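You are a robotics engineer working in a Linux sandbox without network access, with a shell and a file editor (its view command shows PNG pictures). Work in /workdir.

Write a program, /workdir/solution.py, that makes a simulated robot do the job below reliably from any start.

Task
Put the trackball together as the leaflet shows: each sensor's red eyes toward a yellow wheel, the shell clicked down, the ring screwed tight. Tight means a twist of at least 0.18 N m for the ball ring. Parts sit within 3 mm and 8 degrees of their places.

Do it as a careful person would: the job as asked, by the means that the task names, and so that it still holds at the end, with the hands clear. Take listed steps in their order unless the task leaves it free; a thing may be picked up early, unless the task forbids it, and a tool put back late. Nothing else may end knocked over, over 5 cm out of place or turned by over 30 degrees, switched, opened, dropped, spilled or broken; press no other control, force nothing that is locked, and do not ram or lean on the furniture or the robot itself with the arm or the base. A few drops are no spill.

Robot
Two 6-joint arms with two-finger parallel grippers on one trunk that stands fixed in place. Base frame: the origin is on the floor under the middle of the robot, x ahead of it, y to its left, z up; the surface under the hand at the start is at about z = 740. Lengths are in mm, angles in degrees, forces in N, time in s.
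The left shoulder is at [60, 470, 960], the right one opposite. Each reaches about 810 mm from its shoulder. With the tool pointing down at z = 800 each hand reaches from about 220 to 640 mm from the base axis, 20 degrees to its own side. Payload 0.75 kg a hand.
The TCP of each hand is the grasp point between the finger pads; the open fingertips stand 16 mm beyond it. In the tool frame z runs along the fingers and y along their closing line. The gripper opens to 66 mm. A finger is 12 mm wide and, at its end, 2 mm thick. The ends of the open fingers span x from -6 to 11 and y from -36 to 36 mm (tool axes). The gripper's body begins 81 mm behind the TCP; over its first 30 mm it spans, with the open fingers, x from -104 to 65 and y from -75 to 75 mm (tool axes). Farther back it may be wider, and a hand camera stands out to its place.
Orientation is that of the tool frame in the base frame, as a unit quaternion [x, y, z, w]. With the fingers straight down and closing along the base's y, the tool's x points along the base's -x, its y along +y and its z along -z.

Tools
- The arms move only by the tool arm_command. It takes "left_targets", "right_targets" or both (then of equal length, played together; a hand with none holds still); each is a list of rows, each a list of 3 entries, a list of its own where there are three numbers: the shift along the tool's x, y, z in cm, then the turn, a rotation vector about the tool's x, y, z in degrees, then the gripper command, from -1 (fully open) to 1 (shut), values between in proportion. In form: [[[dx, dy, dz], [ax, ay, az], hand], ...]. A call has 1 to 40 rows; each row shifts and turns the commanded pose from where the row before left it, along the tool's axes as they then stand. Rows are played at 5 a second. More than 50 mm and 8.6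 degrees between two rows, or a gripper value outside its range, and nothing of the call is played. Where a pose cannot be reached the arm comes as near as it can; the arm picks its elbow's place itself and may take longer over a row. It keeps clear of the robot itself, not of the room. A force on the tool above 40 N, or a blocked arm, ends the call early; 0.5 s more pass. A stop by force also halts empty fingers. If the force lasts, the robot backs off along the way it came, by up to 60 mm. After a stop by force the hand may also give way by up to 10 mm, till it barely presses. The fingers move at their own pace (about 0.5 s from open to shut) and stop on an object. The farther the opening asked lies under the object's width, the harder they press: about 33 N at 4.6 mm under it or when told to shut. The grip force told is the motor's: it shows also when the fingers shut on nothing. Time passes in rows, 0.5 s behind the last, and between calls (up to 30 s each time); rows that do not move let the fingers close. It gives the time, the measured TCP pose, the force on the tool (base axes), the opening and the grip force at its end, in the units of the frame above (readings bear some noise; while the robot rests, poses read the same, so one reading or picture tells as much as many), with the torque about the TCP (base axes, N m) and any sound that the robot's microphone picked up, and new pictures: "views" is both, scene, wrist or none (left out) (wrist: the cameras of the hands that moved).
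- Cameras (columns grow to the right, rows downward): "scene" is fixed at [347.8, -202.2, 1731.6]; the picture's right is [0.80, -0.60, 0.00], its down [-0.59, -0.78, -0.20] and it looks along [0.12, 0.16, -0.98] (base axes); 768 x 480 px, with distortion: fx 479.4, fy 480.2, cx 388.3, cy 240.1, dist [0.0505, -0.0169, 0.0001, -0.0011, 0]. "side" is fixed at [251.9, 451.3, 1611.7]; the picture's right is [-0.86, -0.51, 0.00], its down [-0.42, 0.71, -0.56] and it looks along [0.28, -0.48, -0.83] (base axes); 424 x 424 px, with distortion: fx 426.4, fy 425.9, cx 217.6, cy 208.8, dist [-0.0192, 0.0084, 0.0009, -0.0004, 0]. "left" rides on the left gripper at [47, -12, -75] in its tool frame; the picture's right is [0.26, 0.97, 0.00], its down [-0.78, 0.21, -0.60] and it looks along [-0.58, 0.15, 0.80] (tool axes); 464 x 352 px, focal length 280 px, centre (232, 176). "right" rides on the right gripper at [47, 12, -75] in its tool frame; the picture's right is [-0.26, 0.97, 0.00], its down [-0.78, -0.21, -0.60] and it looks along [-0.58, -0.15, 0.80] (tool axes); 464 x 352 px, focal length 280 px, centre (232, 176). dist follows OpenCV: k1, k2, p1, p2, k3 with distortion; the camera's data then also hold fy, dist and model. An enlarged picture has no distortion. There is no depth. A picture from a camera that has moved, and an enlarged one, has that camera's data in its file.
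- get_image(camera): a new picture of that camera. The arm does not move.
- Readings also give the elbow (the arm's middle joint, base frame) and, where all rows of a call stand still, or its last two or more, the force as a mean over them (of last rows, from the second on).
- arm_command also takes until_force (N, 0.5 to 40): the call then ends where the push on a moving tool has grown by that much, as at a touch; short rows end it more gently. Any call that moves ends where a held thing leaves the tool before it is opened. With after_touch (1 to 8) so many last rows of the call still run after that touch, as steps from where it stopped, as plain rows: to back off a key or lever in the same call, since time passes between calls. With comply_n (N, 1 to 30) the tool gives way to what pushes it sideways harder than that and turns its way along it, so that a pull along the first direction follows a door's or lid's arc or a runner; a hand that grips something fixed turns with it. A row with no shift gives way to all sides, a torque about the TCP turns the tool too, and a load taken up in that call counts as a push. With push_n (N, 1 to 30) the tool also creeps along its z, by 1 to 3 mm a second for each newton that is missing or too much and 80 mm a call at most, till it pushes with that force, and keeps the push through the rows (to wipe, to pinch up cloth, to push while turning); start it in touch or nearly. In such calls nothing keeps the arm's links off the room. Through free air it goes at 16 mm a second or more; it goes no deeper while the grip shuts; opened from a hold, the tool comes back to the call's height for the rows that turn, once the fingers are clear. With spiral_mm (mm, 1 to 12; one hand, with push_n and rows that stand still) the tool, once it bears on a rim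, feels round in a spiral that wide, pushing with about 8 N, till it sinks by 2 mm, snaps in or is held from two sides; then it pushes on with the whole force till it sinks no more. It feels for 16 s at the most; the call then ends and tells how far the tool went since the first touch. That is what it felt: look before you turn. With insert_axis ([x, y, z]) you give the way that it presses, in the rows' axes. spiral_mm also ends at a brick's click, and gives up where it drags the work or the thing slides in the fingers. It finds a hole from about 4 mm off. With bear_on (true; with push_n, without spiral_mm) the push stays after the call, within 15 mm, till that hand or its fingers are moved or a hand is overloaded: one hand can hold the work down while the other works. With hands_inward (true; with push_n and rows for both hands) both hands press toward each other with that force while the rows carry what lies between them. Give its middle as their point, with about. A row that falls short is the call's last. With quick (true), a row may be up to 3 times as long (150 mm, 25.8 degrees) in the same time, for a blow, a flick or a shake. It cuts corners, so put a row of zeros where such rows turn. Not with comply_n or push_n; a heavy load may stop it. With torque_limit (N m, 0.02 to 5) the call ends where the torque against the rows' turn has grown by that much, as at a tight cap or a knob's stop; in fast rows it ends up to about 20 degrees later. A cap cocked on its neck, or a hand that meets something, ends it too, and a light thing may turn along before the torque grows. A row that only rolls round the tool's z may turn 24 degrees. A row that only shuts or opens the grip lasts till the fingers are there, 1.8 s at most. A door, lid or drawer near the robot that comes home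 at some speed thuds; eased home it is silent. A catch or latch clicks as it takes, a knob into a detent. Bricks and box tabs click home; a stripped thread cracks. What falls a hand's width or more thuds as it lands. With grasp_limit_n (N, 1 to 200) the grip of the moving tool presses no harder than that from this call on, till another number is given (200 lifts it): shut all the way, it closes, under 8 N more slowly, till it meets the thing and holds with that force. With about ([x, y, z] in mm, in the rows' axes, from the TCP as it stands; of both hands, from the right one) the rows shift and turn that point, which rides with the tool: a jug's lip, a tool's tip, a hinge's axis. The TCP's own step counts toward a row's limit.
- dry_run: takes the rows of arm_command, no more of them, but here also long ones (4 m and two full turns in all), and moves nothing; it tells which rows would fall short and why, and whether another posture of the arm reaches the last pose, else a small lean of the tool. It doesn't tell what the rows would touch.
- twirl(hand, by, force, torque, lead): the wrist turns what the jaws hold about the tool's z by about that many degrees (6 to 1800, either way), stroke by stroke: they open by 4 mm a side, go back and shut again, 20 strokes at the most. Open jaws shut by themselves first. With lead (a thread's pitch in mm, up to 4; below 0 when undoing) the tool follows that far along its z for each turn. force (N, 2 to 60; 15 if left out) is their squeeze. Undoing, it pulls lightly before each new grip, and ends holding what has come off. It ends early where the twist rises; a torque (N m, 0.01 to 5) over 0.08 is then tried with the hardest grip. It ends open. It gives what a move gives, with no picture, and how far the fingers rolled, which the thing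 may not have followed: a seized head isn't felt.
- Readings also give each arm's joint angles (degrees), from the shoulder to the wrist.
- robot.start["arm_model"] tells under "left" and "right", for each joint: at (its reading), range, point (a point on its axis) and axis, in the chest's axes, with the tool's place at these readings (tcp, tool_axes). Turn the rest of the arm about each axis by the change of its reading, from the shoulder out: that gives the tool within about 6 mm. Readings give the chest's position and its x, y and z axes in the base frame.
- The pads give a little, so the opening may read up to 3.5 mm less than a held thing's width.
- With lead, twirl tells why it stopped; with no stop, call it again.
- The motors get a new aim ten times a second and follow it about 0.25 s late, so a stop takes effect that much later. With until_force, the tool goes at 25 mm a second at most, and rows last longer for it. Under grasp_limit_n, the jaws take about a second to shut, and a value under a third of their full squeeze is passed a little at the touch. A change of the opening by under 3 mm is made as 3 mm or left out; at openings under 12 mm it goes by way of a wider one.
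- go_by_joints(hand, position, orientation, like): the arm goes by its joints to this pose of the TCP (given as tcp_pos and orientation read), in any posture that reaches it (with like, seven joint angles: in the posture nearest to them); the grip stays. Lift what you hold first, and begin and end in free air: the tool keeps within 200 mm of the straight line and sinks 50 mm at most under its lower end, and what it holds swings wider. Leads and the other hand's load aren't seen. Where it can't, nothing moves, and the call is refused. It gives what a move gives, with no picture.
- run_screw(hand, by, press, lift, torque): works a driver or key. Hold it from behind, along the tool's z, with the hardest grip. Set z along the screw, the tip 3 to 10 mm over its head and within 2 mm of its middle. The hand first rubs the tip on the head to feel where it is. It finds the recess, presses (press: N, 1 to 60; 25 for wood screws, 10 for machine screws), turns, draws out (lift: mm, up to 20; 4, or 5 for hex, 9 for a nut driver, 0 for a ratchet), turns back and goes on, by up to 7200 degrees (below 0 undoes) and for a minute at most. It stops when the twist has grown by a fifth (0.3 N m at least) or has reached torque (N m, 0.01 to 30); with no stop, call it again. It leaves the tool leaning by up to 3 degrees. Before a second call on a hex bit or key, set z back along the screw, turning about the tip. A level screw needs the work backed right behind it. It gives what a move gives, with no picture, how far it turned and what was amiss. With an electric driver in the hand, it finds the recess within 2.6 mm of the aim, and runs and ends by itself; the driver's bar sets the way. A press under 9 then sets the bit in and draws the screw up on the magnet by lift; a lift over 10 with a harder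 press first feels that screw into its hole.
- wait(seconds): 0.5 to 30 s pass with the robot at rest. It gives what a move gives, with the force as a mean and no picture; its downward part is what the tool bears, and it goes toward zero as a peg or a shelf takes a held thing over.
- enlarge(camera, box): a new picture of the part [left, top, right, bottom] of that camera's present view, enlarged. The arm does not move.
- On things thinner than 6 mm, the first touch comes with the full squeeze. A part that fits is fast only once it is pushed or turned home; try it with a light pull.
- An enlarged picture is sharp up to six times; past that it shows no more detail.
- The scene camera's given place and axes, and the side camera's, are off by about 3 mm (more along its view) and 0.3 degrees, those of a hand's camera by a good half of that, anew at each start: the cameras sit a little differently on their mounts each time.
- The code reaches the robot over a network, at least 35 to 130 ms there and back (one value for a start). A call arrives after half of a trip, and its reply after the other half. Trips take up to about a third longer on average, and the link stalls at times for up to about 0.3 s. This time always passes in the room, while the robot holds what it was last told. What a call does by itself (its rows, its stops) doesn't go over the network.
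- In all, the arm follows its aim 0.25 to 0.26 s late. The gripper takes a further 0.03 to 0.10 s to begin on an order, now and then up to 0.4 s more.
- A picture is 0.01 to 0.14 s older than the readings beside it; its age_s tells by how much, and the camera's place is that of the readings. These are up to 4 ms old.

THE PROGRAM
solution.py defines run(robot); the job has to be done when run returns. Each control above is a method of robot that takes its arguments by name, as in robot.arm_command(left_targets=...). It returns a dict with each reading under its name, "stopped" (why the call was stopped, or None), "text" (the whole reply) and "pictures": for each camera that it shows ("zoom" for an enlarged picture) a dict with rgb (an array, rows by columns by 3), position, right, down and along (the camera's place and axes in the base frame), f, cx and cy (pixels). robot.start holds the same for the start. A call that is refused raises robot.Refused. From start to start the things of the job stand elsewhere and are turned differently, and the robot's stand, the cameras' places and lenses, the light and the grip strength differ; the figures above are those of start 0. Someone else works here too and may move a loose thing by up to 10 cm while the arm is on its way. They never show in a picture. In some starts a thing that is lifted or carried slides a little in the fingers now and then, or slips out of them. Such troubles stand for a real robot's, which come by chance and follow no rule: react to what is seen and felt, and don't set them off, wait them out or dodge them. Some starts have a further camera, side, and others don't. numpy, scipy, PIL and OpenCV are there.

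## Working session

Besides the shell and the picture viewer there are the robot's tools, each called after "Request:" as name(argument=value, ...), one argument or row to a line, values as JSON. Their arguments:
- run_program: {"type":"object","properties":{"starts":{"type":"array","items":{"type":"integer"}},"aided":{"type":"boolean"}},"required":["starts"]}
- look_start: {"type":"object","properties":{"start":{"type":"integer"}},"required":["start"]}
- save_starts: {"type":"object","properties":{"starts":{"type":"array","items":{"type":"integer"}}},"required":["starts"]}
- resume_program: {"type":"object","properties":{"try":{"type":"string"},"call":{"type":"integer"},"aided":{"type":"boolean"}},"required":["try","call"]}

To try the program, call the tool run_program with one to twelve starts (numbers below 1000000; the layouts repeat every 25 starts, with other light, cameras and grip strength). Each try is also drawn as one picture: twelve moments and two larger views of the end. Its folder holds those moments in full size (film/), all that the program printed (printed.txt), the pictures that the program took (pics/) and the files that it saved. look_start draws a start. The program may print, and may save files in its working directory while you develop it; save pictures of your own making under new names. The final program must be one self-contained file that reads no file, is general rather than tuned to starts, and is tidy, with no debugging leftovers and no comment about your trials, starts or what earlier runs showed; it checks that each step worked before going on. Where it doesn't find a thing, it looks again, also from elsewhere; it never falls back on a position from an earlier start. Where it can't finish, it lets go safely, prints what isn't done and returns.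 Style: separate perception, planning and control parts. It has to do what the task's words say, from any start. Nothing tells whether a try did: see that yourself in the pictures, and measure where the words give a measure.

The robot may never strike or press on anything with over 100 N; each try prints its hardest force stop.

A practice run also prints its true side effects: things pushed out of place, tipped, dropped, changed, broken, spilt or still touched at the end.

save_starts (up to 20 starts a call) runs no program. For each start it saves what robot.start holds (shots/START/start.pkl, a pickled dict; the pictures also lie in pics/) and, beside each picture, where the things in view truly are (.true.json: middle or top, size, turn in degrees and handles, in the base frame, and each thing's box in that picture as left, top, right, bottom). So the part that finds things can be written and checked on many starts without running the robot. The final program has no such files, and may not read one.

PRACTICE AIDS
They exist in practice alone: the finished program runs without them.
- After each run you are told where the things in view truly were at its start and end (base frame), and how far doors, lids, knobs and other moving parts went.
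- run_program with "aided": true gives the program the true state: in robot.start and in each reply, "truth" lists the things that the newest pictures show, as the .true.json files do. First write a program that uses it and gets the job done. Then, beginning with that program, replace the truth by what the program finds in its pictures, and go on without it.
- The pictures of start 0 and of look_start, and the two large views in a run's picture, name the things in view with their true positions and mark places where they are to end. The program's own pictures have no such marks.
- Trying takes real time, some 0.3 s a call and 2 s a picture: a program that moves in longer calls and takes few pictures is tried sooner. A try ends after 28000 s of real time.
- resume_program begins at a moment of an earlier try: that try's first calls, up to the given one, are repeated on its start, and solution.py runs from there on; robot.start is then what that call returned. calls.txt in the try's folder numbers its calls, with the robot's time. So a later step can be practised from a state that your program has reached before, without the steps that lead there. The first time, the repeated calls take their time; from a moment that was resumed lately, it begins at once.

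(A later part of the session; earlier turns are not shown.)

```bash
cd /workdir; grep -v -e ' sink ' -e ' roll ' runs/038_start2/printed.txt | cut -c1-150 | head -150
```

```text
   2 mount left 0.84 (-0.63 1.72 -2.29 | -0.1 -0.0 -0.2)
   8 mount right 0.78 (-2.13 0.19 1.49 | -0.2 -0.2 0.3)
   9 survey scene shell(483 -134 748;-27) base(465 29 740;-87) leaflet(689 -88 740;-89) roller (492 220 739;-93) shell h(516 -198 739;-90) ball(554 -2
  21   see#1 base r28 s0.79 l0.91 n342 (1.45 1.78 -0.32 | -2.8 -1.3 2.1)
  21    base [470.8 28.3 740.3 | 0.0 -0.2 yaw -87.1] [ 0.91 -0.22  0.29 -2.93 -0.84 -0.36]
  21 pick base left [470.8 28.3 740.3 | 0.0 -0.2 yaw -87.1] cost 11 w 7.65 20.65 prog 1.0 tilt 10
  24   see#2 base r14 s0.75 l0.93 n338 (-0.15 0.22 -0.09 | 0.3 -0.2 0.1)
  24    base [470.7 28.8 740.1 | 0.1 0.0 yaw -87.0] [ 0.93 -0.2   0.25 -3.   -0.68 -0.32]
  26    settled 1 (-0.61 0.19 0.03 | 0.2 -0.1 -0.1)
  31    at (0.51 0.48 -0.05 | 0.3 0.1 -0.2)
  32    width 7.5
  34       haul [3.97 1.02 0.92] [0.32 0.08 0.  ] [16.7 -6.1 -1.8] 7.5
  36       haul [3.2  0.14 1.31] [0.57 0.09 0.  ] [14.8 -5.8 -2.8] 7.5
  37       haul [ 2.87 -0.1   1.79] [0.8  0.08 0.  ] [14.  -6.4 -2.2] 7.5
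  39       haul [ 2.37 -0.09  2.02] [0.99 0.08 0.  ] [13.6 -5.7 -3.4] 7.5
  40       haul [ 2.99 -0.77  2.29] [1.23 0.02 0.  ] [13.4 -5.6 -5.6] 7.5
  42       haul [ 3.57 -0.4   2.47] [ 1.52 -0.02  0.  ] [12.8 -6.2 -4.4] 7.5
  44       haul [ 2.74 -0.45  2.59] [ 1.74 -0.05  0.  ] [12.3 -7.6 -5.2] 7.5
  45       haul [ 0.17 -1.08  2.51] [ 1.75 -0.14  0.  ] [11.7 -5.8 -4.3] 7.5
  47       haul [ 2.26 -0.58  2.5 ] [ 1.93 -0.19  0.  ] [10.9 -5.2 -3.9] 7.5
  49       haul [-0.16 -0.98  2.75] [ 1.92 -0.26  0.  ] [11.1 -5.1 -4.3] 7.5
  50       haul [ 2.73 -0.65  2.86] [ 2.14 -0.32  0.  ] [ 7.5 -3.8 -5.6] 7.5
  57   see#3 base r14 s0.28 l0.69 n136 (2.40 10.97 6.71 | 0.1 0.9 1.5)
Setback: the base is not where it was.
  65 survey scene shell(483 -134 748;-27) base(291 22 740;-82) leaflet(689 -88 740;-89) roller (492 220 739;-93) shell h(516 -198 739;-90) ball(554 -2
  74   see#4 base r28 s0.76 l1.00 n345 (0.87 3.63 -0.78 | -0.6 -0.5 -0.2)
  74    base [293.4 23.0 740.0 | 0.0 -0.1 yaw -81.8] [ 1.4  -0.3   0.26 -3.68 -0.33  0.55]
  85   see#5 roller holder r16 s0.77 l0.94 n344 (2.50 1.24 -0.90 | -0.9 -0.2 0.1)
  85   see#6 shell holder r16 s1.00 l0.72 n51 (0.21 -6.08 1.25 | 0.4 -0.1 -0.9)
  85   see#7 encoder roller r18 s0.81 l0.86 n350 (-0.70 1.20 8.39 | 3.3 -0.2 1.9)
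  85 pick encoder roller left [540.2 255.4 764.7 | 0.3 -0.0 yaw -92.8] cost 0 w 12.0 24 prog 1 tilt 0
  88   see#8 encoder roller r6 s0.82 l0.86 n355 (0.21 -0.41 -0.20 | 1.5 0.5 0.0)
  90    settled 1 (-0.22 -0.42 0.13 | -0.1 -0.2 0.0)
  96    at (-0.79 -0.40 0.09 | -0.1 -0.2 0.0)
  97    width 10.5
 100   see#9 encoder roller r5 s0.81 l0.96 n347 (-0.35 0.17 0.21 | -2.1 0.2 -0.0)
 100 seat encoder roller left
 109   see#10 base r14 s0.80 l0.83 n357 (0.27 0.35 1.80 | 0.8 0.2 0.4)
 109    base [292.1 22.5 740.2 | -0.1 0.3 yaw -81.2] [ 1.21 -0.51  0.69 -3.39 -0.55  0.86]
 111   see#11 base r14 s0.85 l0.84 n367 (-0.02 0.11 -0.03 | -0.2 0.0 0.1)
 111    base [292.1 22.3 740.1 | -0.1 0.1 yaw -81.1] [ 1.2  -0.49  0.69 -3.32 -0.6   0.85]
 111   see#12 encoder roller r5 s0.78 l0.94 n338 (-0.12 -0.06 0.38 | -0.9 0.4 0.1)
 113    settled 1 (0.39 0.35 -0.09 | -0.0 0.1 0.1)
 120    down (-0.16 0.40 -0.30 | -0.0 -0.1 -0.2)
 126   see#13 base r14 s0.81 l0.82 n356 (-0.26 -0.01 0.15 | 0.1 0.1 0.0)
 126    base [291.9 22.2 740.2 | -0.2 0.1 yaw -81.1] [ 1.2  -0.48  0.69 -3.25 -0.66  0.84]
 126   see#14 encoder roller r8 s0.76 l0.78 n326 (-0.05 0.32 -0.58 | 2.2 -0.6 0.0)
 126    seat miss (-0.05 0.32 -0.58 | -0.0 -0.6 0.0)
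 137   see#15 roller holder r16 s0.77 l1.00 n320 (0.91 -1.67 -0.03 | 0.6 -1.5 1.1)
 137   see#16 shell holder r16 s0.00 l0.00 n0 (0.00 0.00 0.00 | 0.0 0.0 0.0)
 137   see#17 encoder roller r18 s0.82 l0.95 n355 (-3.70 -2.79 -2.78 | 0.9 5.7 -2.6)
 137 pick encoder roller left [494.6 338.1 747.1 | -5.8 -0.1 yaw -159.2] cost 3 w 12.0 24 prog 1 tilt 6
 140   see#18 encoder roller r6 s0.83 l0.96 n361 (0.46 0.55 -0.44 | 2.9 -0.2 -0.1)
 142    settled 1 (0.12 -0.13 -0.39 | -0.1 -0.1 -0.0)
 147    at (0.65 0.58 -0.34 | -0.2 -0.1 0.2)
 148    width 10.5
 151   see#19 encoder roller r5 s0.81 l0.96 n349 (0.87 0.23 -0.25 | 0.4 -0.0 0.2)
 151 seat encoder roller left
 167   see#20 base r14 s0.68 l0.93 n311 (-1.09 3.13 0.47 | 0.0 -0.2 -0.4)
 167    base [294.4 24.0 740.1 | 0.0 0.0 yaw -81.5] [ 1.22 -0.32  0.32 -3.7  -0.33  0.71]
 169   see#21 base r14 s0.69 l0.99 n312 (0.19 0.33 0.13 | 0.2 -0.0 0.0)
 169    base [294.3 23.9 740.1 | 0.0 0.1 yaw -81.4] [ 1.21 -0.31  0.32 -3.59 -0.29  0.71]
 169   see#22 encoder roller r5 s0.77 l0.96 n338 (-0.24 -0.02 0.54 | -0.8 0.6 -0.1)
 171    settled 1 (0.12 0.04 -0.81 | -0.1 0.0 -0.1)
 175    down (0.17 -2.31 4.93 | -0.3 -0.1 0.0)
 177   see#23 base r14 s0.69 l0.99 n313 (-0.26 -0.33 -0.02 | 0.0 0.0 0.0)
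 177    base [293.7 24.1 740.0 | -0.0 0.1 yaw -81.4] [ 1.2  -0.31  0.32 -3.53 -0.28  0.7 ]
 177   see#24 encoder roller r5 s0.77 l0.97 n332 (-0.17 -0.06 0.32 | 0.2 0.4 0.0)
 185    settled 5 (-0.45 -0.13 1.02 | 0.0 0.0 -0.1)
 192    down (0.56 -0.79 -0.00 | -0.3 -0.1 -0.0)
 197   see#25 base r14 s0.64 l0.96 n291 (-0.03 -0.09 0.01 | -0.2 -0.0 0.1)
 197    base [293.7 24.1 740.0 | 0.0 -0.1 yaw -81.3] [ 1.21 -0.3   0.32 -3.55 -0.28  0.7 ]
 197   see#26 encoder roller r8 s0.82 l0.84 n362 (0.26 0.17 -0.23 | 0.2 -0.6 -0.3)
 197    seat miss (0.26 0.17 -0.23 | -0.0 -0.6 -0.3)
 207   see#27 roller holder r16 s0.81 l0.97 n366 (-0.89 1.37 -1.51 | -0.6 2.0 0.0)
 207   see#28 shell holder r16 s0.00 l0.00 n0 (0.00 0.00 0.00 | 0.0 0.0 0.0)
 207   see#29 idler roller r18 s0.82 l0.86 n232 (3.65 3.88 -2.45 | 0.8 -1.6 -2.5)
 207 pick idler roller left [477.8 251.1 751.9 | 1.5 0.0 yaw -33.4] cost 49 w 12.0 20 prog 1 tilt 2
 210   see#30 idler roller r6 s0.54 l0.79 n169 (0.24 -0.48 1.40 | -3.6 0.8 0.2)
 212    settled 1 (-0.88 -0.11 -1.17 | 0.1 -0.3 0.1)
 220    at (-2.73 -0.20 -0.51 | 0.1 -0.6 0.2)
 221    width 10.5
 224   see#31 idler roller r5 s0.58 l0.99 n138 (-2.60 0.80 -0.48 | 9.8 -0.4 -0.3)
 224 seat idler roller left
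 236   see#32 base r14 s0.71 l0.93 n313 (0.27 -0.98 0.73 | -0.6 -0.4 -0.2)
 236    base [293.9 25.2 740.1 | 0.1 -0.2 yaw -81.7] [ 1.28 -0.51  0.52 -3.87 -0.42  0.74]
 237   see#33 base r14 s0.65 l0.88 n299 (0.01 -0.33 0.54 | 0.4 -0.1 0.0)
 237    base [293.3 25.6 740.3 | 0.1 0.1 yaw -81.7] [ 1.28 -0.46  0.51 -3.84 -0.3   0.73]
 237   see#34 idler roller r5 s0.54 l0.97 n131 (-0.48 -0.33 1.39 | -2.1 1.6 0.3)
 248    settled 6 (0.51 0.23 0.48 | -0.0 -0.0 -0.1)
 254    down (-0.45 0.98 1.73 | 0.4 0.2 -179.9)
 259   see#35 base r14 s0.63 l0.88 n287 (-0.34 0.40 -0.04 | 0.1 0.1 0.0)
 259    base [293.4 26.0 740.1 | -0.0 0.1 yaw -81.7] [ 1.28 -0.45  0.51 -3.78 -0.3   0.72]
 259   see#36 idler roller r8 s0.85 l0.70 n188 (1.32 0.13 1.55 | -3.6 0.2 0.0)
 259    seat miss (1.32 0.13 1.55 | -0.0 0.2 0.0)
 273   see#37 roller holder r16 s0.91 l0.96 n413 (-1.01 -1.76 -1.63 | -0.1 -0.9 -0.3)
 273   see#38 sensor r18 s0.91 l0.91 s0.67 l0.00 n313 (2.04 2.36 1.07 | 1.0 4.7 -2.3)
 273 pick sensor left [522.4 168.0 763.1 | -4.7 0.9 yaw -92.3] cost 2 w 24.0 36 prog 1 tilt 5
 275   see#39 sensor r6 s0.86 l0.95 s0.60 l0.00 n298 (0.31 -0.05 0.24 | -0.3 -0.8 -0.2)
 277    settled 1 (0.04 0.79 -1.39 | -0.4 0.2 -0.0)
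 283    at (0.37 0.13 -0.07 | -0.3 0.1 0.1)
 284    width 22.8
 287   see#40 sensor r5 s0.94 l0.93 s0.63 l0.00 n264 (1.83 0.40 0.50 | 1.1 -2.1 0.6)
 287 seat sensor left
 295   see#41 base r14 s0.81 l0.77 n359 (2.66 -0.05 1.11 | 0.6 0.3 -0.0)
 295    base [292.2 22.6 740.3 | -0.2 0.3 yaw -81.5] [ 1.26 -0.42  0.42 -3.43 -0.35  0.65]
 297   see#42 base r14 s0.79 l0.78 n344 (0.45 0.15 0.31 | -0.1 -0.2 0.1)
 297    base [292.1 22.2 740.3 | -0.0 0.1 yaw -81.4] [ 1.25 -0.37  0.42 -3.34 -0.34  0.61]
 297   see#43 sensor r5 s0.93 l0.94 s0.61 l0.00 n262 (-0.07 -0.03 0.01 | -0.0 0.5 0.0)
 304    settled 4 (-0.28 -0.23 -0.15 | 0.0 -0.2 -0.2)
 312    down (0.94 0.34 -1.51 | -0.0 -0.3 0.2)
 318   see#44 base r14 s0.79 l0.48 n348 (-0.37 -0.04 -0.31 | 0.0 0.1 -0.1)
 318    base [291.9 22.4 740.0 | -0.1 0.1 yaw -81.5] [ 1.24 -0.37  0.42 -3.28 -0.37  0.6 ]
 318   see#45 sensor r8 s0.92 l0.92 s0.60 l0.00 n252 (0.10 0.15 -0.39 | -0.3 2.6 -0.2)
 318    seat miss (0.10 0.15 -0.39 | -0.3 2.6 -0.2)
 326   see#46 roller holder r16 s0.63 l0.98 n280 (0.30 -1.43 0.02 | -0.9 0.7 -0.0)
 326   see#47 sensor r18 s0.93 l0.90 s0.67 l0.00 n313 (3.53 -0.82 -0.75 | 0.5 4.7 -2.5)
 326 pick sensor left [448.2 170.5 761.2 | -4.7 0.4 yaw -92.5] cost 2 w 24.0 36 prog 1 tilt 5
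 328   see#48 sensor r6 s0.88 l0.96 s0.61 l0.00 n293 (-0.23 -0.08 0.05 | -0.1 -0.7 -0.1)
 330    settled 1 (-0.66 -0.20 -1.05 | -0.4 -0.0 0.1)
 336    at (-0.29 0.14 -0.04 | -0.4 -0.1 0.2)
 337    width 22.8
 340   see#49 sensor r5 s0.93 l0.91 s0.65 l0.00 n265 (0.95 0.42 -0.25 | 1.1 -2.2 0.6)
 340 seat sensor left
 351   see#50 base r14 s0.73 l0.87 n313 (0.57 1.58 0.63 | -0.1 -2.5 -0.1)
 351    base [292.1 29.7 739.8 | 0.7 -0.1 yaw -81.9] [ 1.27 -0.25  0.41 -3.93  0.85  0.71]
 353   see#51 base r14 s0.73 l0.85 n312 (-0.13 -0.17 -0.15 | -0.0 1.8 0.1)
 353    base [292.6 27.5 740.0 | -0.6 -0.0 yaw -81.7] [ 1.25 -0.3   0.41 -3.79  0.37  0.7 ]
 353   see#52 sensor r5 s0.87 l0.94 s0.60 l0.00 n245 (-0.17 -0.09 0.27 | -0.2 0.1 -0.1)
 355    settled 1 (0.17 -0.02 -0.71 | 0.2 0.1 0.1)
 364    down (0.91 -0.42 -1.31 | 0.0 0.0 -0.1)
 369   see#53 base r14 s0.75 l0.71 n324 (-0.50 0.36 0.40 | -0.1 0.0 0.1)
 369    base [293.1 27.1 740.3 | -0.4 -0.0 yaw -81.6] [ 1.25 -0.29  0.41 -3.74  0.13  0.69]
 369   see#54 sensor r8 s0.87 l0.92 s0.58 l0.00 n280 (0.63 0.29 -0.80 | 0.2 3.4 -0.0)
 369    seat miss (0.63 0.29 -0.80 | 0.2 3.4 -0.0)
 376   see#55 base r14 s0.74 l0.95 n337 (0.33 0.09 -1.03 | 0.1 0.1 0.0)
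 376    base [293.5 25.4 739.8 | -0.3 0.1 yaw -81.4] [ 1.25 -0.34  0.36 -3.63 -0.02  0.75]
 376   see#56 encoder roller r8 s0.80 l0.52 n362 (0.82 -0.57 2.48 | 1.8 0.6 0.4)
 376    seat miss (0.82 -0.57 2.48 | 0.0 0.6 0.4)
 376   see#57 encoder roller r8 s0.80 l0.78 n356 (0.46 -0.44 0.91 | -2.8 -0.6 0.1)
 376    seat miss (0.46 -0.44 0.91 | 0.0 -0.6 0.1)
 376   see#58 idler roller r8 s0.83 l0.86 n224 (1.32 0.32 2.62 | -3.8 -2.1 -0.3)
 376    seat miss (1.32 0.32 2.62 | 0.0 -2.1 -0.3)
 376   see#59 sensor r8 s0.75 l0.73 s0.48 l0.66 n339 (1.41 1.66 11.06 | 21.5 16.9 -4.0)
 376    seat miss (1.41 1.66 11.06 | 21.5 16.9 -4.0)
 376   see#60 sensor r8 s0.93 l0.97 s0.98 l1.00 n63 (-0.88 -1.00 7.61 | 11.5 3.5 179.1)
 376    seat miss (-0.88 -1.00 7.61 | 11.5 3.5 179.1)
 379   see#61 base r14 s0.70 l0.61 n304 (-0.03 -0.11 -0.22 | -0.3 0.1 0.1)
 379    base [293.9 24.7 739.9 | -0.2 -0.2 yaw -81.3] [ 1.25 -0.35  0.34 -3.67 -0.15  0.8 ]
 379   see#62 idler roller r8 s0.79 l0.74 n199 (1.11 -0.58 1.79 | 1.5 -2.4 -0.6)
```

View /workdir/runs/038_start2/film.png

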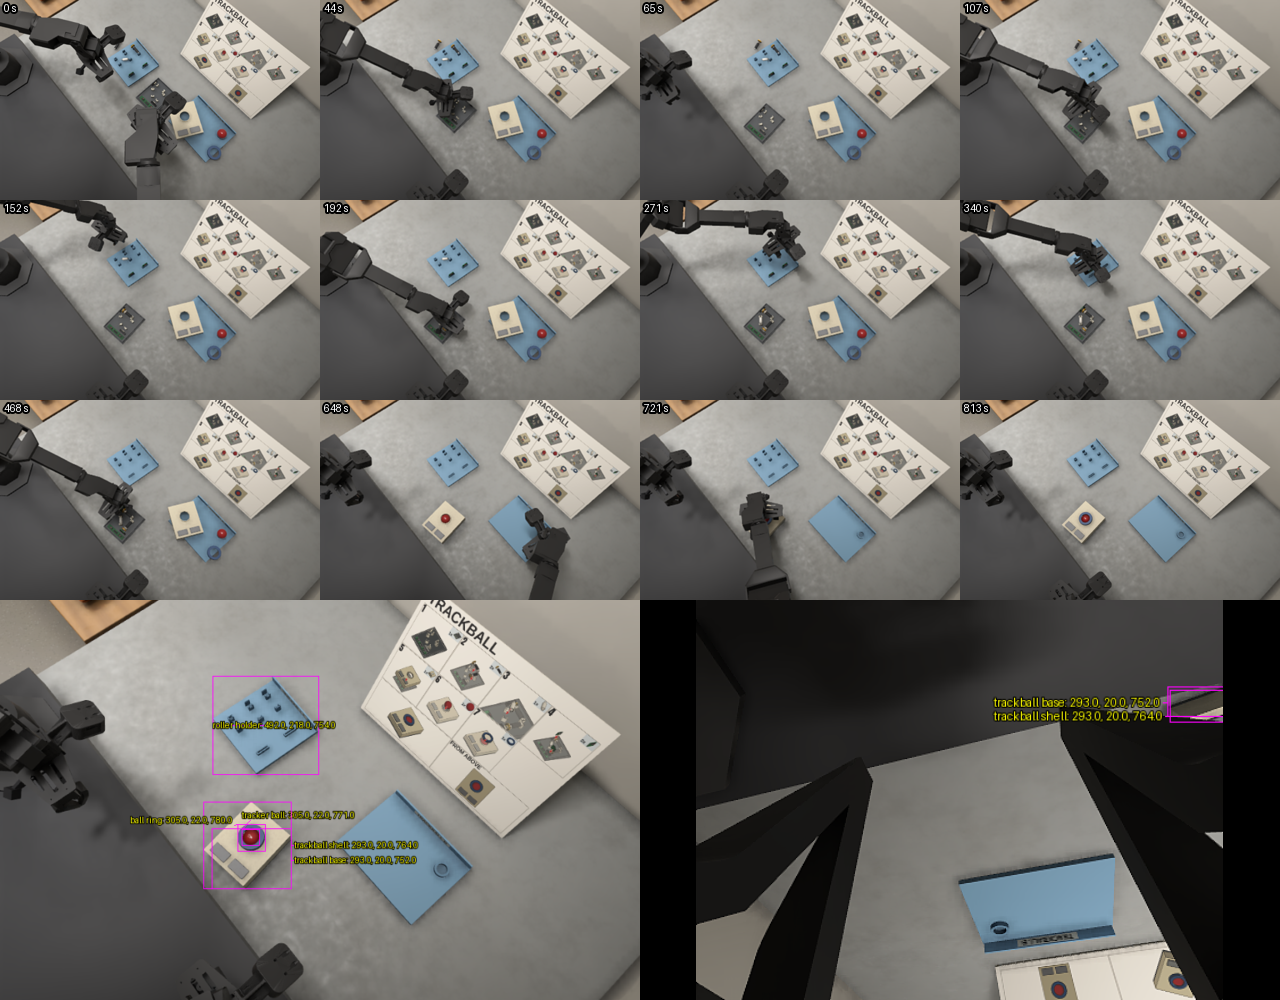

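```bash
cd /workdir; ls; wc -l src/*
```

```text
__pycache__
an1.py
an2.py
an3.py
an4.py
an5.py
an6.py
baseP.pkl
build.py
cache_sv.py
ckpt_a.pkl
ckpt_b.pkl
ckpt_c.pkl
ckpt_d.pkl
ckpt_e.pkl
dev.py
devlib.py
exp10.py
exp11.py
exp2.py
exp3.py
exp4.py
exp5.py
exp6.py
exp7.py
exp8.py
exp9.py
exp_ctl.py
fitbase.py
fitbase2.py
fitfinger.py
fitfinger0.py
fitparts.py
fitparts2.py
found.pkl
fr.py
kin0.py
lab.py
mont.py
ortho.py
pics
runs
shots
showlog.py
solution.py
src
src_ctx4
st.py
st2.py
start0
sv.py
td.py
tp.py
tp2.py
truths.py
v
    9 src/00_head.py
    2 src/05_const.py
  162 src/10_geometry.py
   12 src/12_dev.py
  135 src/20_shapes.py
  235 src/30_edges.py
   78 src/34_survey.py
  113 src/35_detect.py
   77 src/36_handcam.py
   67 src/38_bench.py
   86 src/40_chain.py
   32 src/45_room.py
  160 src/50_grips.py
   73 src/52_lanes.py
  275 src/60_arm.py
  403 src/70_job.py
 1919 total
```

```bash
cd /workdir; cat src/70_job*
```

```text
# ----------------------------------------------------------------------------- control: the job

MOST_STEPS, MOST_SETBACKS = 80, 14
TRIAL_OFFSETS = [(0, 0), (0, 0), (0.9, 0), (-0.9, 0), (0, 0.9), (0, -0.9)]
STROKE = 160.0
TWIST = 0.28


class Job:
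    """Does whatever the state of the bench calls for next, and looks afresh after every setback."""

    def __init__(self, robot):
        self.robot, self.bench = robot, Bench()
        self.arms = [Arm(robot, "left"), Arm(robot, "right")]
        self.working = self.arms[0]
        self.bound_for = None
        self.failed_grips = []

    def run(self):
        setbacks, unsure = 0, True
        for _ in range(MOST_STEPS):
            try:
                if unsure:
                    self.regroup()
                unsure = False
                self.advance()
            except Setback as setback:
                print(f"Setback: {setback}.")
                setbacks, unsure = setbacks + 1, True
            if self.bench.tight or setbacks >= MOST_SETBACKS:
                break

    def advance(self):
        bench = self.bench
        seat = bench.empty[0] if bench.empty else None
        loaded = next((arm for arm in self.arms if arm.load), None)
        covering_shells = [shell for shell in bench.loose(SHELL) if bench.covers_base(shell)]
        if loaded and (self.bound_for is None or self.bound_for is not seat):
            self.lay_down(loaded)
        elif covering_shells:
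            self.fetch(covering_shells, None)
        elif not bench.shell.filled and np.linalg.norm((bench.neck - WORK_SPOT)[:2]) > 45:
            self.drag_base()
        elif loaded:
            self.seat_load(loaded, seat)
        elif seat is None:
            self.tighten()
        elif seat is bench.shell and not bench.inspected:
            self.inspect()
        elif bench.loose(seat.shape):
            self.fetch(bench.loose(seat.shape), seat)
        else:
            self.search_base(seat)

    # --- getting clear and looking

    def regroup(self):
        """Get both arms out of the way and see where everything is."""
        for arm in self.arms:
            if not arm.calibrated and not arm.load and arm.hand[2, 3] > TRANSIT:
                arm.calibrated = calibrate_mount(arm)
            self.withdraw(arm)
            arm.doubt_errors()
        if self.bound_for is self.bench.shell:
            self.bound_for = None
        self.survey()

    def withdraw(self, arm):
        if arm.load and not arm.handling.holds(arm.opening):
            arm.load = None
        if not arm.load and arm.asked == 0:
            arm.let_go(min(arm.opening + 10, FULL_OPENING))
        arm.go_home()

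    def engage(self, arm):
        """Make room for this arm to work."""
        if arm is not self.working:
            self.working.park()
            self.working = arm

    def survey(self):
        found, held = [], [arm.load for arm in self.arms if arm.load]
        for camera in ("scene", "side"):
            wanted = self.bench.wanted(found, held)
            if (wanted or not found) and camera in self.robot.start["pictures"]:
                things = things_on(Map(table_views(self.robot, camera)))
                found += [thing for thing in things if not found or thing.shape in wanted and is_new(thing, found)]
                log('survey', camera, ' '.join('%s(%.0f %.0f %.0f;%.0f)' % (name_of(t.shape)[:7], *t.place, heading(t.frame[:3, 0])) for t in things))  #dev
        self.bench.renew(found)
        if self.bench.base is None:
            raise Setback("the base is not to be seen")

    def in_sight(self, arm, *without):
        """All that may hide something from the hand's camera."""
        return own_fingers(arm) + ([arm.carried.body] if arm.load else []) + self.bench.bodies(*without)

    def see_base(self, arm):
        """Find the base, or the shell on it, with the hand's camera, and learn the arm's errors by it."""
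        bench, wide = self.bench, not arm.oriented
        shape, offset = (SHELL, SHELL_SEAT) if bench.shell.filled else (BASE, np.eye(4))
        mark = Thing(shape, bench.base.frame @ offset)
        guesses = rough_guesses(mark) if wide else [mark.frame]
        view = view_of(arm, mark, 25 if wide else 6)
        seen = locate(view, shape, guesses, self.in_sight(arm, bench.base, bench.shell), 28 if wide else 14, wide)
        if seen is None:
            raise Setback("the base is not where it was")
        known = level(mark.frame if wide else seen)
        known[2, 3] = TABLE + offset[2, 3]
        doubt = (4, 4, 0.6, 0.25, 0.25, 0.6) if wide else (99, 99, 0.6, 0.25, 0.25, 99)
        bench.base.frame, arm.oriented = arm.learn_errors(seen, known, doubt) @ inv(offset), True
        log('   base', fmt(bench.base.frame), arm.zero_error)  #dev

    def see_holder(self, arm, part):
        """Learn the arm's errors by the holder that the part lies on or near, if any."""
        for holder in [thing for shape in HOLDERS for thing in self.bench.loose(shape)]:
            if distance(part.place[None] + 30 * Z, [holder.body], 60) < 50:
                view = view_of(arm, holder, 10)
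                seen = locate(view, holder.shape, [holder.frame], self.in_sight(arm, holder), 16, swing=True)
                if seen is not None:
                    known = flat(*holder.place[:2], TABLE, heading(holder.frame[:3, 0]))
                    holder.frame = arm.learn_errors(seen, known, (2, 2, 0.8, 0.4, 0.4, 1.0))

    def see_part(self, arm, part, first):
        if first and part.shape is not SHELL:
            self.see_holder(arm, part)
        guesses, radius = (rough_guesses(part), 18) if first else ([part.frame], 6)
        seen = locate(view_of(arm, part, radius + 4), part.shape, guesses, self.in_sight(arm, part), radius)
        if seen is None:
            raise Setback(f"the {KINDS[part.shape][0]} is not where it was")
        part.frame = seen

    def see_load(self, arm):
        """Find how the load sits in the fingers; if it isn't seen, it is taken to sit as before."""
        for swivels, radius in (((0,), 5), (either_way(10, 20, 30), 12)):
            guesses = [arm.hand @ pose(rotation=turn(Y * swivel)) @ arm.load.frame for swivel in swivels]
            seen = locate(view_of(arm, arm.carried, radius + 3), arm.load.shape, guesses, own_fingers(arm), radius)
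            if seen is not None:
                arm.load.frame = inv(arm.hand) @ seen
                return

    def see_seat(self, arm, seat):
        """Where the part that belongs in a seat is, if it is seen in or near it."""
        part = self.bench.part_in(seat)
        guesses = [part.frame] + [part.frame @ lie for lie in turned((0,), (-12, 12)) if seat.shape is not BALL]
        return locate(view_of(arm, part, 10), seat.shape, guesses, self.in_sight(arm, seat), 8)

    def look_over_base(self, arm, seat=None):
        self.engage(arm)
        spot = self.bench.neck if seat is None else self.bench.part_in(seat).place
        arm.asked = arm.asked if arm.load else FULL_OPENING
        arm.travel(pose((spot[0] - 10, spot[1], TABLE + 75), DOWN))
        self.see_base(arm)

    def search_base(self, seat):
        """Seek a part that is nowhere on the table in its seat, then anywhere on the base."""
        arm = self.working
        self.look_over_base(arm, seat)
        seen = self.see_seat(arm, seat)
        if seen is None:
            raise Setback(f"no {KINDS[seat.shape][0]} is to be seen")
        self.bench.account_for(seat, seen)

    def inspect(self):
        """Check, before the shell hides them, that all inner parts are still in their seats."""
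        bench, arm = self.bench, self.working
        self.look_over_base(arm)
        for seat in bench.inner:
            seen = self.see_seat(arm, seat)
            seat.filled = seen is not None and seat.holds(inv(bench.base.frame) @ seen)
        bench.inspected = True

    # --- taking and putting

    def take(self, pick, look, replan):
        """Approach a thing, looking at it on the way, and close the fingers on it; returns the grip that was used."""
        arm, thing = pick.arm, pick.thing
        self.engage(arm)
        hand, arm.asked = thing.frame @ pick.offset, pick.opening
        arm.travel(above(hand, max(40, TABLE + 60 - hand[2, 3])))
        look(True)
        now = arm.hand
        pick = replan(lambda hand: self.dislike(hand) + 0.15 * gap(now, hand)[1])
        if pick is None:
            raise Setback(f"there is no room to take the {KINDS[thing.shape][0]}")
        log('pick', name_of(thing.shape), arm.side, fmt(thing.frame), 'cost %.0f' % pick.cost, 'w', pick.handling.width, pick.opening, 'prog', pick.progress, 'tilt %.0f' % angle((thing.frame @ pick.offset)[:3, 2], -Z))  #dev
        arm.asked = pick.opening
        arm.travel(above(thing.frame @ pick.offset, pick.handling.clear + 8))
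        look(False)
        hand = thing.frame @ pick.offset
        arm.settle(above(hand, pick.handling.clear), 0.8)
        if arm.sink(hand, (hand - above(hand, 1))[:3, 3]) < 3.0:
            log('   at', rel(hand, arm.hand))  #dev
            arm.grip(0)
        log('   width', arm.opening)  #dev
        if arm.asked > 0 or not pick.handling.holds(arm.opening):
            self.failed_grips.append(hand)
            raise Setback(f"the grip on the {KINDS[thing.shape][0]} failed")
        return pick

    def dislike(self, hand):
        return sum(40.0 for distance, twist in (gap(hand, failed) for failed in self.failed_grips) if distance < 12 and twist < 15)

    def drag_base(self):
        """Slide the base to where both arms reach all of it from straight above."""
        bench, lane = self.bench, plan_lane(self.bench)
        free_arms = [arm for arm in self.arms if not arm.load]
        if in_the_way(bench, lane) and len(free_arms) == 2:
            self.fetch(in_the_way(bench, lane), None)
            return
        pick = cheapest(plan_drag(arm, bench, lane, self.dislike) for arm in free_arms)
        if pick is None:
            raise Setback("the base is out of reach")
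        arm = pick.arm
        pick = self.take(pick, lambda first: self.see_base(arm), lambda dislike: plan_drag(arm, bench, lane, dislike))
        start = arm.hand
        arm.haul([shifted(start, shift) for shift in lane[:int(pick.progress * (len(lane) - 1)) + 1]], 5.0)
        bench.base.frame = shifted(bench.base.frame, (arm.hand - start)[:3, 3] * [1, 1, 0])
        arm.let_go(pick.opening)
        arm.glide(arm.reachable(above(arm.hand, 35)), 4.0)
        self.see_base(arm)

    def fetch(self, parts, seat):
        """Pick up the handiest of these parts, for a seat or (with no seat) to put it aside."""
        bench = self.bench
        pick = cheapest(plan_fetch(arm, part, bench, seat, self.dislike) for arm in self.arms for part in parts)
        pick = pick or cheapest(plan_glimpse(arm, part) for arm in self.arms for part in parts)
        if pick is None:
            raise Setback(f"the {KINDS[parts[0].shape][0]} is out of reach")
        arm, part = pick.arm, pick.thing
        if seat is bench.shell:
            self.sight_for_shell(arm, pick.grip)
        elif not arm.oriented and not bench.covers_base(part):
            self.look_over_base(arm)
        pick = self.take(pick, lambda first: self.see_part(arm, part, first),
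                         lambda dislike: plan_fetch(arm, part, bench, seat, dislike))
        bench.things.remove(part)
        arm.load, arm.handling = Thing(part.shape, inv(pick.grip)), pick.handling
        self.bound_for = seat if pick.progress else None
        lifted = above(arm.hand, 32)
        arm.glide(lifted, 3.5)
        if gap(arm.hand, lifted)[0] > 12:
            arm.glide(above(lifted, -32), 3.5)
            arm.load = None
            raise Setback(f"the {KINDS[part.shape][0]} does not come free")
        self.see_load(arm)

    def sight_for_shell(self, arm, grip):
        """See the base from where the hand will put the shell on it; the shell will hide it then."""
        self.engage(arm)
        for height in (50, 20):
            arm.travel(shifted(self.bench.part_in(self.bench.shell).frame @ grip, Z * height))
            self.see_base(arm)

    def stance_at(self, arm, seat, keenness):
        stance = plan_seating(arm, self.bench.part_in(seat), inv(arm.load.frame), self.bench.bodies(), keenness=keenness)
        if stance is None:
            self.bound_for = None
            raise Setback(f"the {KINDS[seat.shape][0]} cannot be seated as it is held")
        return stance

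    def seat_load(self, arm, seat):
        bench, handling = self.bench, HANDLINGS[seat.shape]
        log('seat', name_of(seat.shape), arm.side)  #dev
        self.engage(arm)
        arm.travel(shifted(self.stance_at(arm, seat, 0.02).hand, Z * 36))
        if seat is not bench.shell:
            self.see_base(arm)
        bench.inspected = bench.inspected and seat not in bench.inner
        for offset in TRIAL_OFFSETS:
            arm.travel(shifted(self.stance_at(arm, seat, 0.3).hand, Z * (handling.entry + 5)))
            if seat is not bench.shell:
                self.see_base(arm)
            self.see_load(arm)
            stance = self.stance_at(arm, seat, 0.3)
            hand = shifted(stance.hand, bench.part_in(seat).frame[:3, :2] @ offset)
            arm.settle(shifted(hand, Z * handling.entry), 0.5)
            arm.sounds = ""
            arm.sink(shifted(hand, -Z * (0 if handling.drop else 3)))
            log('   down', rel(bench.part_in(seat).frame, arm.carried.frame))  #dev
            if arm.hand[2, 3] - hand[2, 3] < 3.2:
                break
        else:
            bench.inspected = False
            raise Setback(f"the {KINDS[seat.shape][0]} does not go into its seat")
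        if seat is bench.shell:
            self.press_shell(arm)
        arm.let_go(stance.opening)
        arm.glide(arm.reachable(above(arm.hand, 25)), 3.0)
        self.see_base(arm)
        seen = None if seat.filled else self.see_seat(arm, seat)
        if seen is not None:
            bench.account_for(seat, seen)
        elif not seat.filled:
            raise Setback(f"the {KINDS[seat.shape][0]} is not in its seat")

    def press_shell(self, arm):
        """Press harder and harder until the shell is heard to snap in."""
        hand = arm.hand
        try:
            for force in range(6, 23, 2):
                if "snap" not in arm.sounds:
                    arm.lean(hand, -force * Z, 2)
                    log('      press', force, rel(hand, arm.hand), arm.force)  #dev
        finally:
            if "snap" in arm.sounds:
                self.bench.shell.filled, arm.load = True, None
        if "snap" not in arm.sounds:
            self.bench.inspected = False
            arm.relax()
            raise Setback("the shell does not snap in")

    def lay_down(self, arm):
        """Put the load on a free spot of the table."""
        self.engage(arm)
        stance = plan_laying_down(arm, self.bench)
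        if stance is None:
            raise Setback("there is no room to put a part down")
        log('lay down', name_of(arm.load.shape), fmt(stance.hand))  #dev
        arm.travel(shifted(stance.hand, Z * 14))
        arm.sink(shifted(stance.hand, -Z * 12))
        self.bench.things.append(arm.carried)
        arm.let_go(stance.opening)
        arm.glide(arm.reachable(above(arm.hand, 25)), 4.0)

    # --- screwing the ring

    def tighten(self):
        """Turn the ring, stroke by stroke, until the wrist feels the twist that is asked for with some to spare."""
        bench = self.bench
        over_neck = pose(bench.neck + 42 * Z, DOWN)
        arm = min(self.arms, key=lambda arm: np.linalg.norm(arm.chain.wrist(over_neck)) - 60 * (arm is self.working))
        self.look_over_base(arm)
        height = self.ring_height(arm)
        for stroke in range(5):
            arm.roll(-STROKE - 6 - arm.joints[5], 24)
            idle = np.mean([arm.roll(2, 2) or arm.twist for _ in range(3)])
            grip = plan_screw_grip(arm, bench, height + 4)
            arm.settle(shifted(grip, 8 * Z), 0.8)
            arm.sink(grip)
            arm.grip(0)
            log('stroke', stroke, 'idle %.2f' % idle, 'height %.1f' % height, 'width', arm.opening)  #dev
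            if not HANDLINGS[RING].holds(arm.opening):
                raise Setback("the grip on the ring failed")
            tight = self.screw(arm, idle + TWIST)
            arm.let_go(FULL_OPENING)
            arm.glide(shifted(arm.hand, 22 * Z), 4.0)
            self.see_base(arm)
            height = self.ring_height(arm)
            if tight and height < RING_SEAT[2, 3] - RING_TRAVEL + 1.3:
                bench.tight = True
                return
        raise Setback("the ring does not get tight")

    def ring_height(self, arm):
        """How high the ring sits on the neck."""
        bench, seen = self.bench, self.see_seat(arm, self.bench.ring)
        if seen is None or not bench.ring.holds(inv(bench.base.frame) @ seen):
            bench.ring.filled = False
            raise Setback("the ring is not on the neck")
        return (inv(bench.base.frame) @ seen)[2, 3]

    def screw(self, arm, twist):
        """One stroke, in steps that get shorter as the twist rises; returns whether it was reached."""
        arm.lean(arm.hand, -4 * Z)
        step, arm.sounds = 1.5, ""
        while arm.joints[5] < STROKE - 10 and arm.twist < twist:
            step = np.clip((twist - arm.twist) / 0.02, 2, min(2 * step, 14))
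            arm.roll(step, 7)
            log('      roll %.1f j6 %.1f twist %.2f' % (step, arm.joints[5], arm.twist), arm.force)  #dev
            if "pop" in arm.sounds:
                arm.sounds = ""
                self.press_shell(arm)
                return False
        return arm.twist >= twist

    # --- the end

    def leave(self):
        """Put down whatever is held and get both hands clear."""
        for arm in sorted(self.arms, key=lambda arm: arm is not self.working):
            for step in (self.withdraw, self.unload, Arm.park):
                try:
                    step(arm)
                except Setback as setback:
                    print(f"Setback: {setback}.")

    def unload(self, arm):
        if arm.load:
            self.lay_down(arm)

    def report(self):
        undone = [f"the {KINDS[seat.shape][0]} is not fitted" for seat in self.bench.empty]
        undone += [] if self.bench.tight else ["the ring is not tight"]
        print("Not done: " + "; ".join(undone) + "." if undone else "The trackball is assembled.")


def run(robot):
    job = Job(robot)
    try:
        job.run()
    finally:
        job.leave()
        job.report()
```

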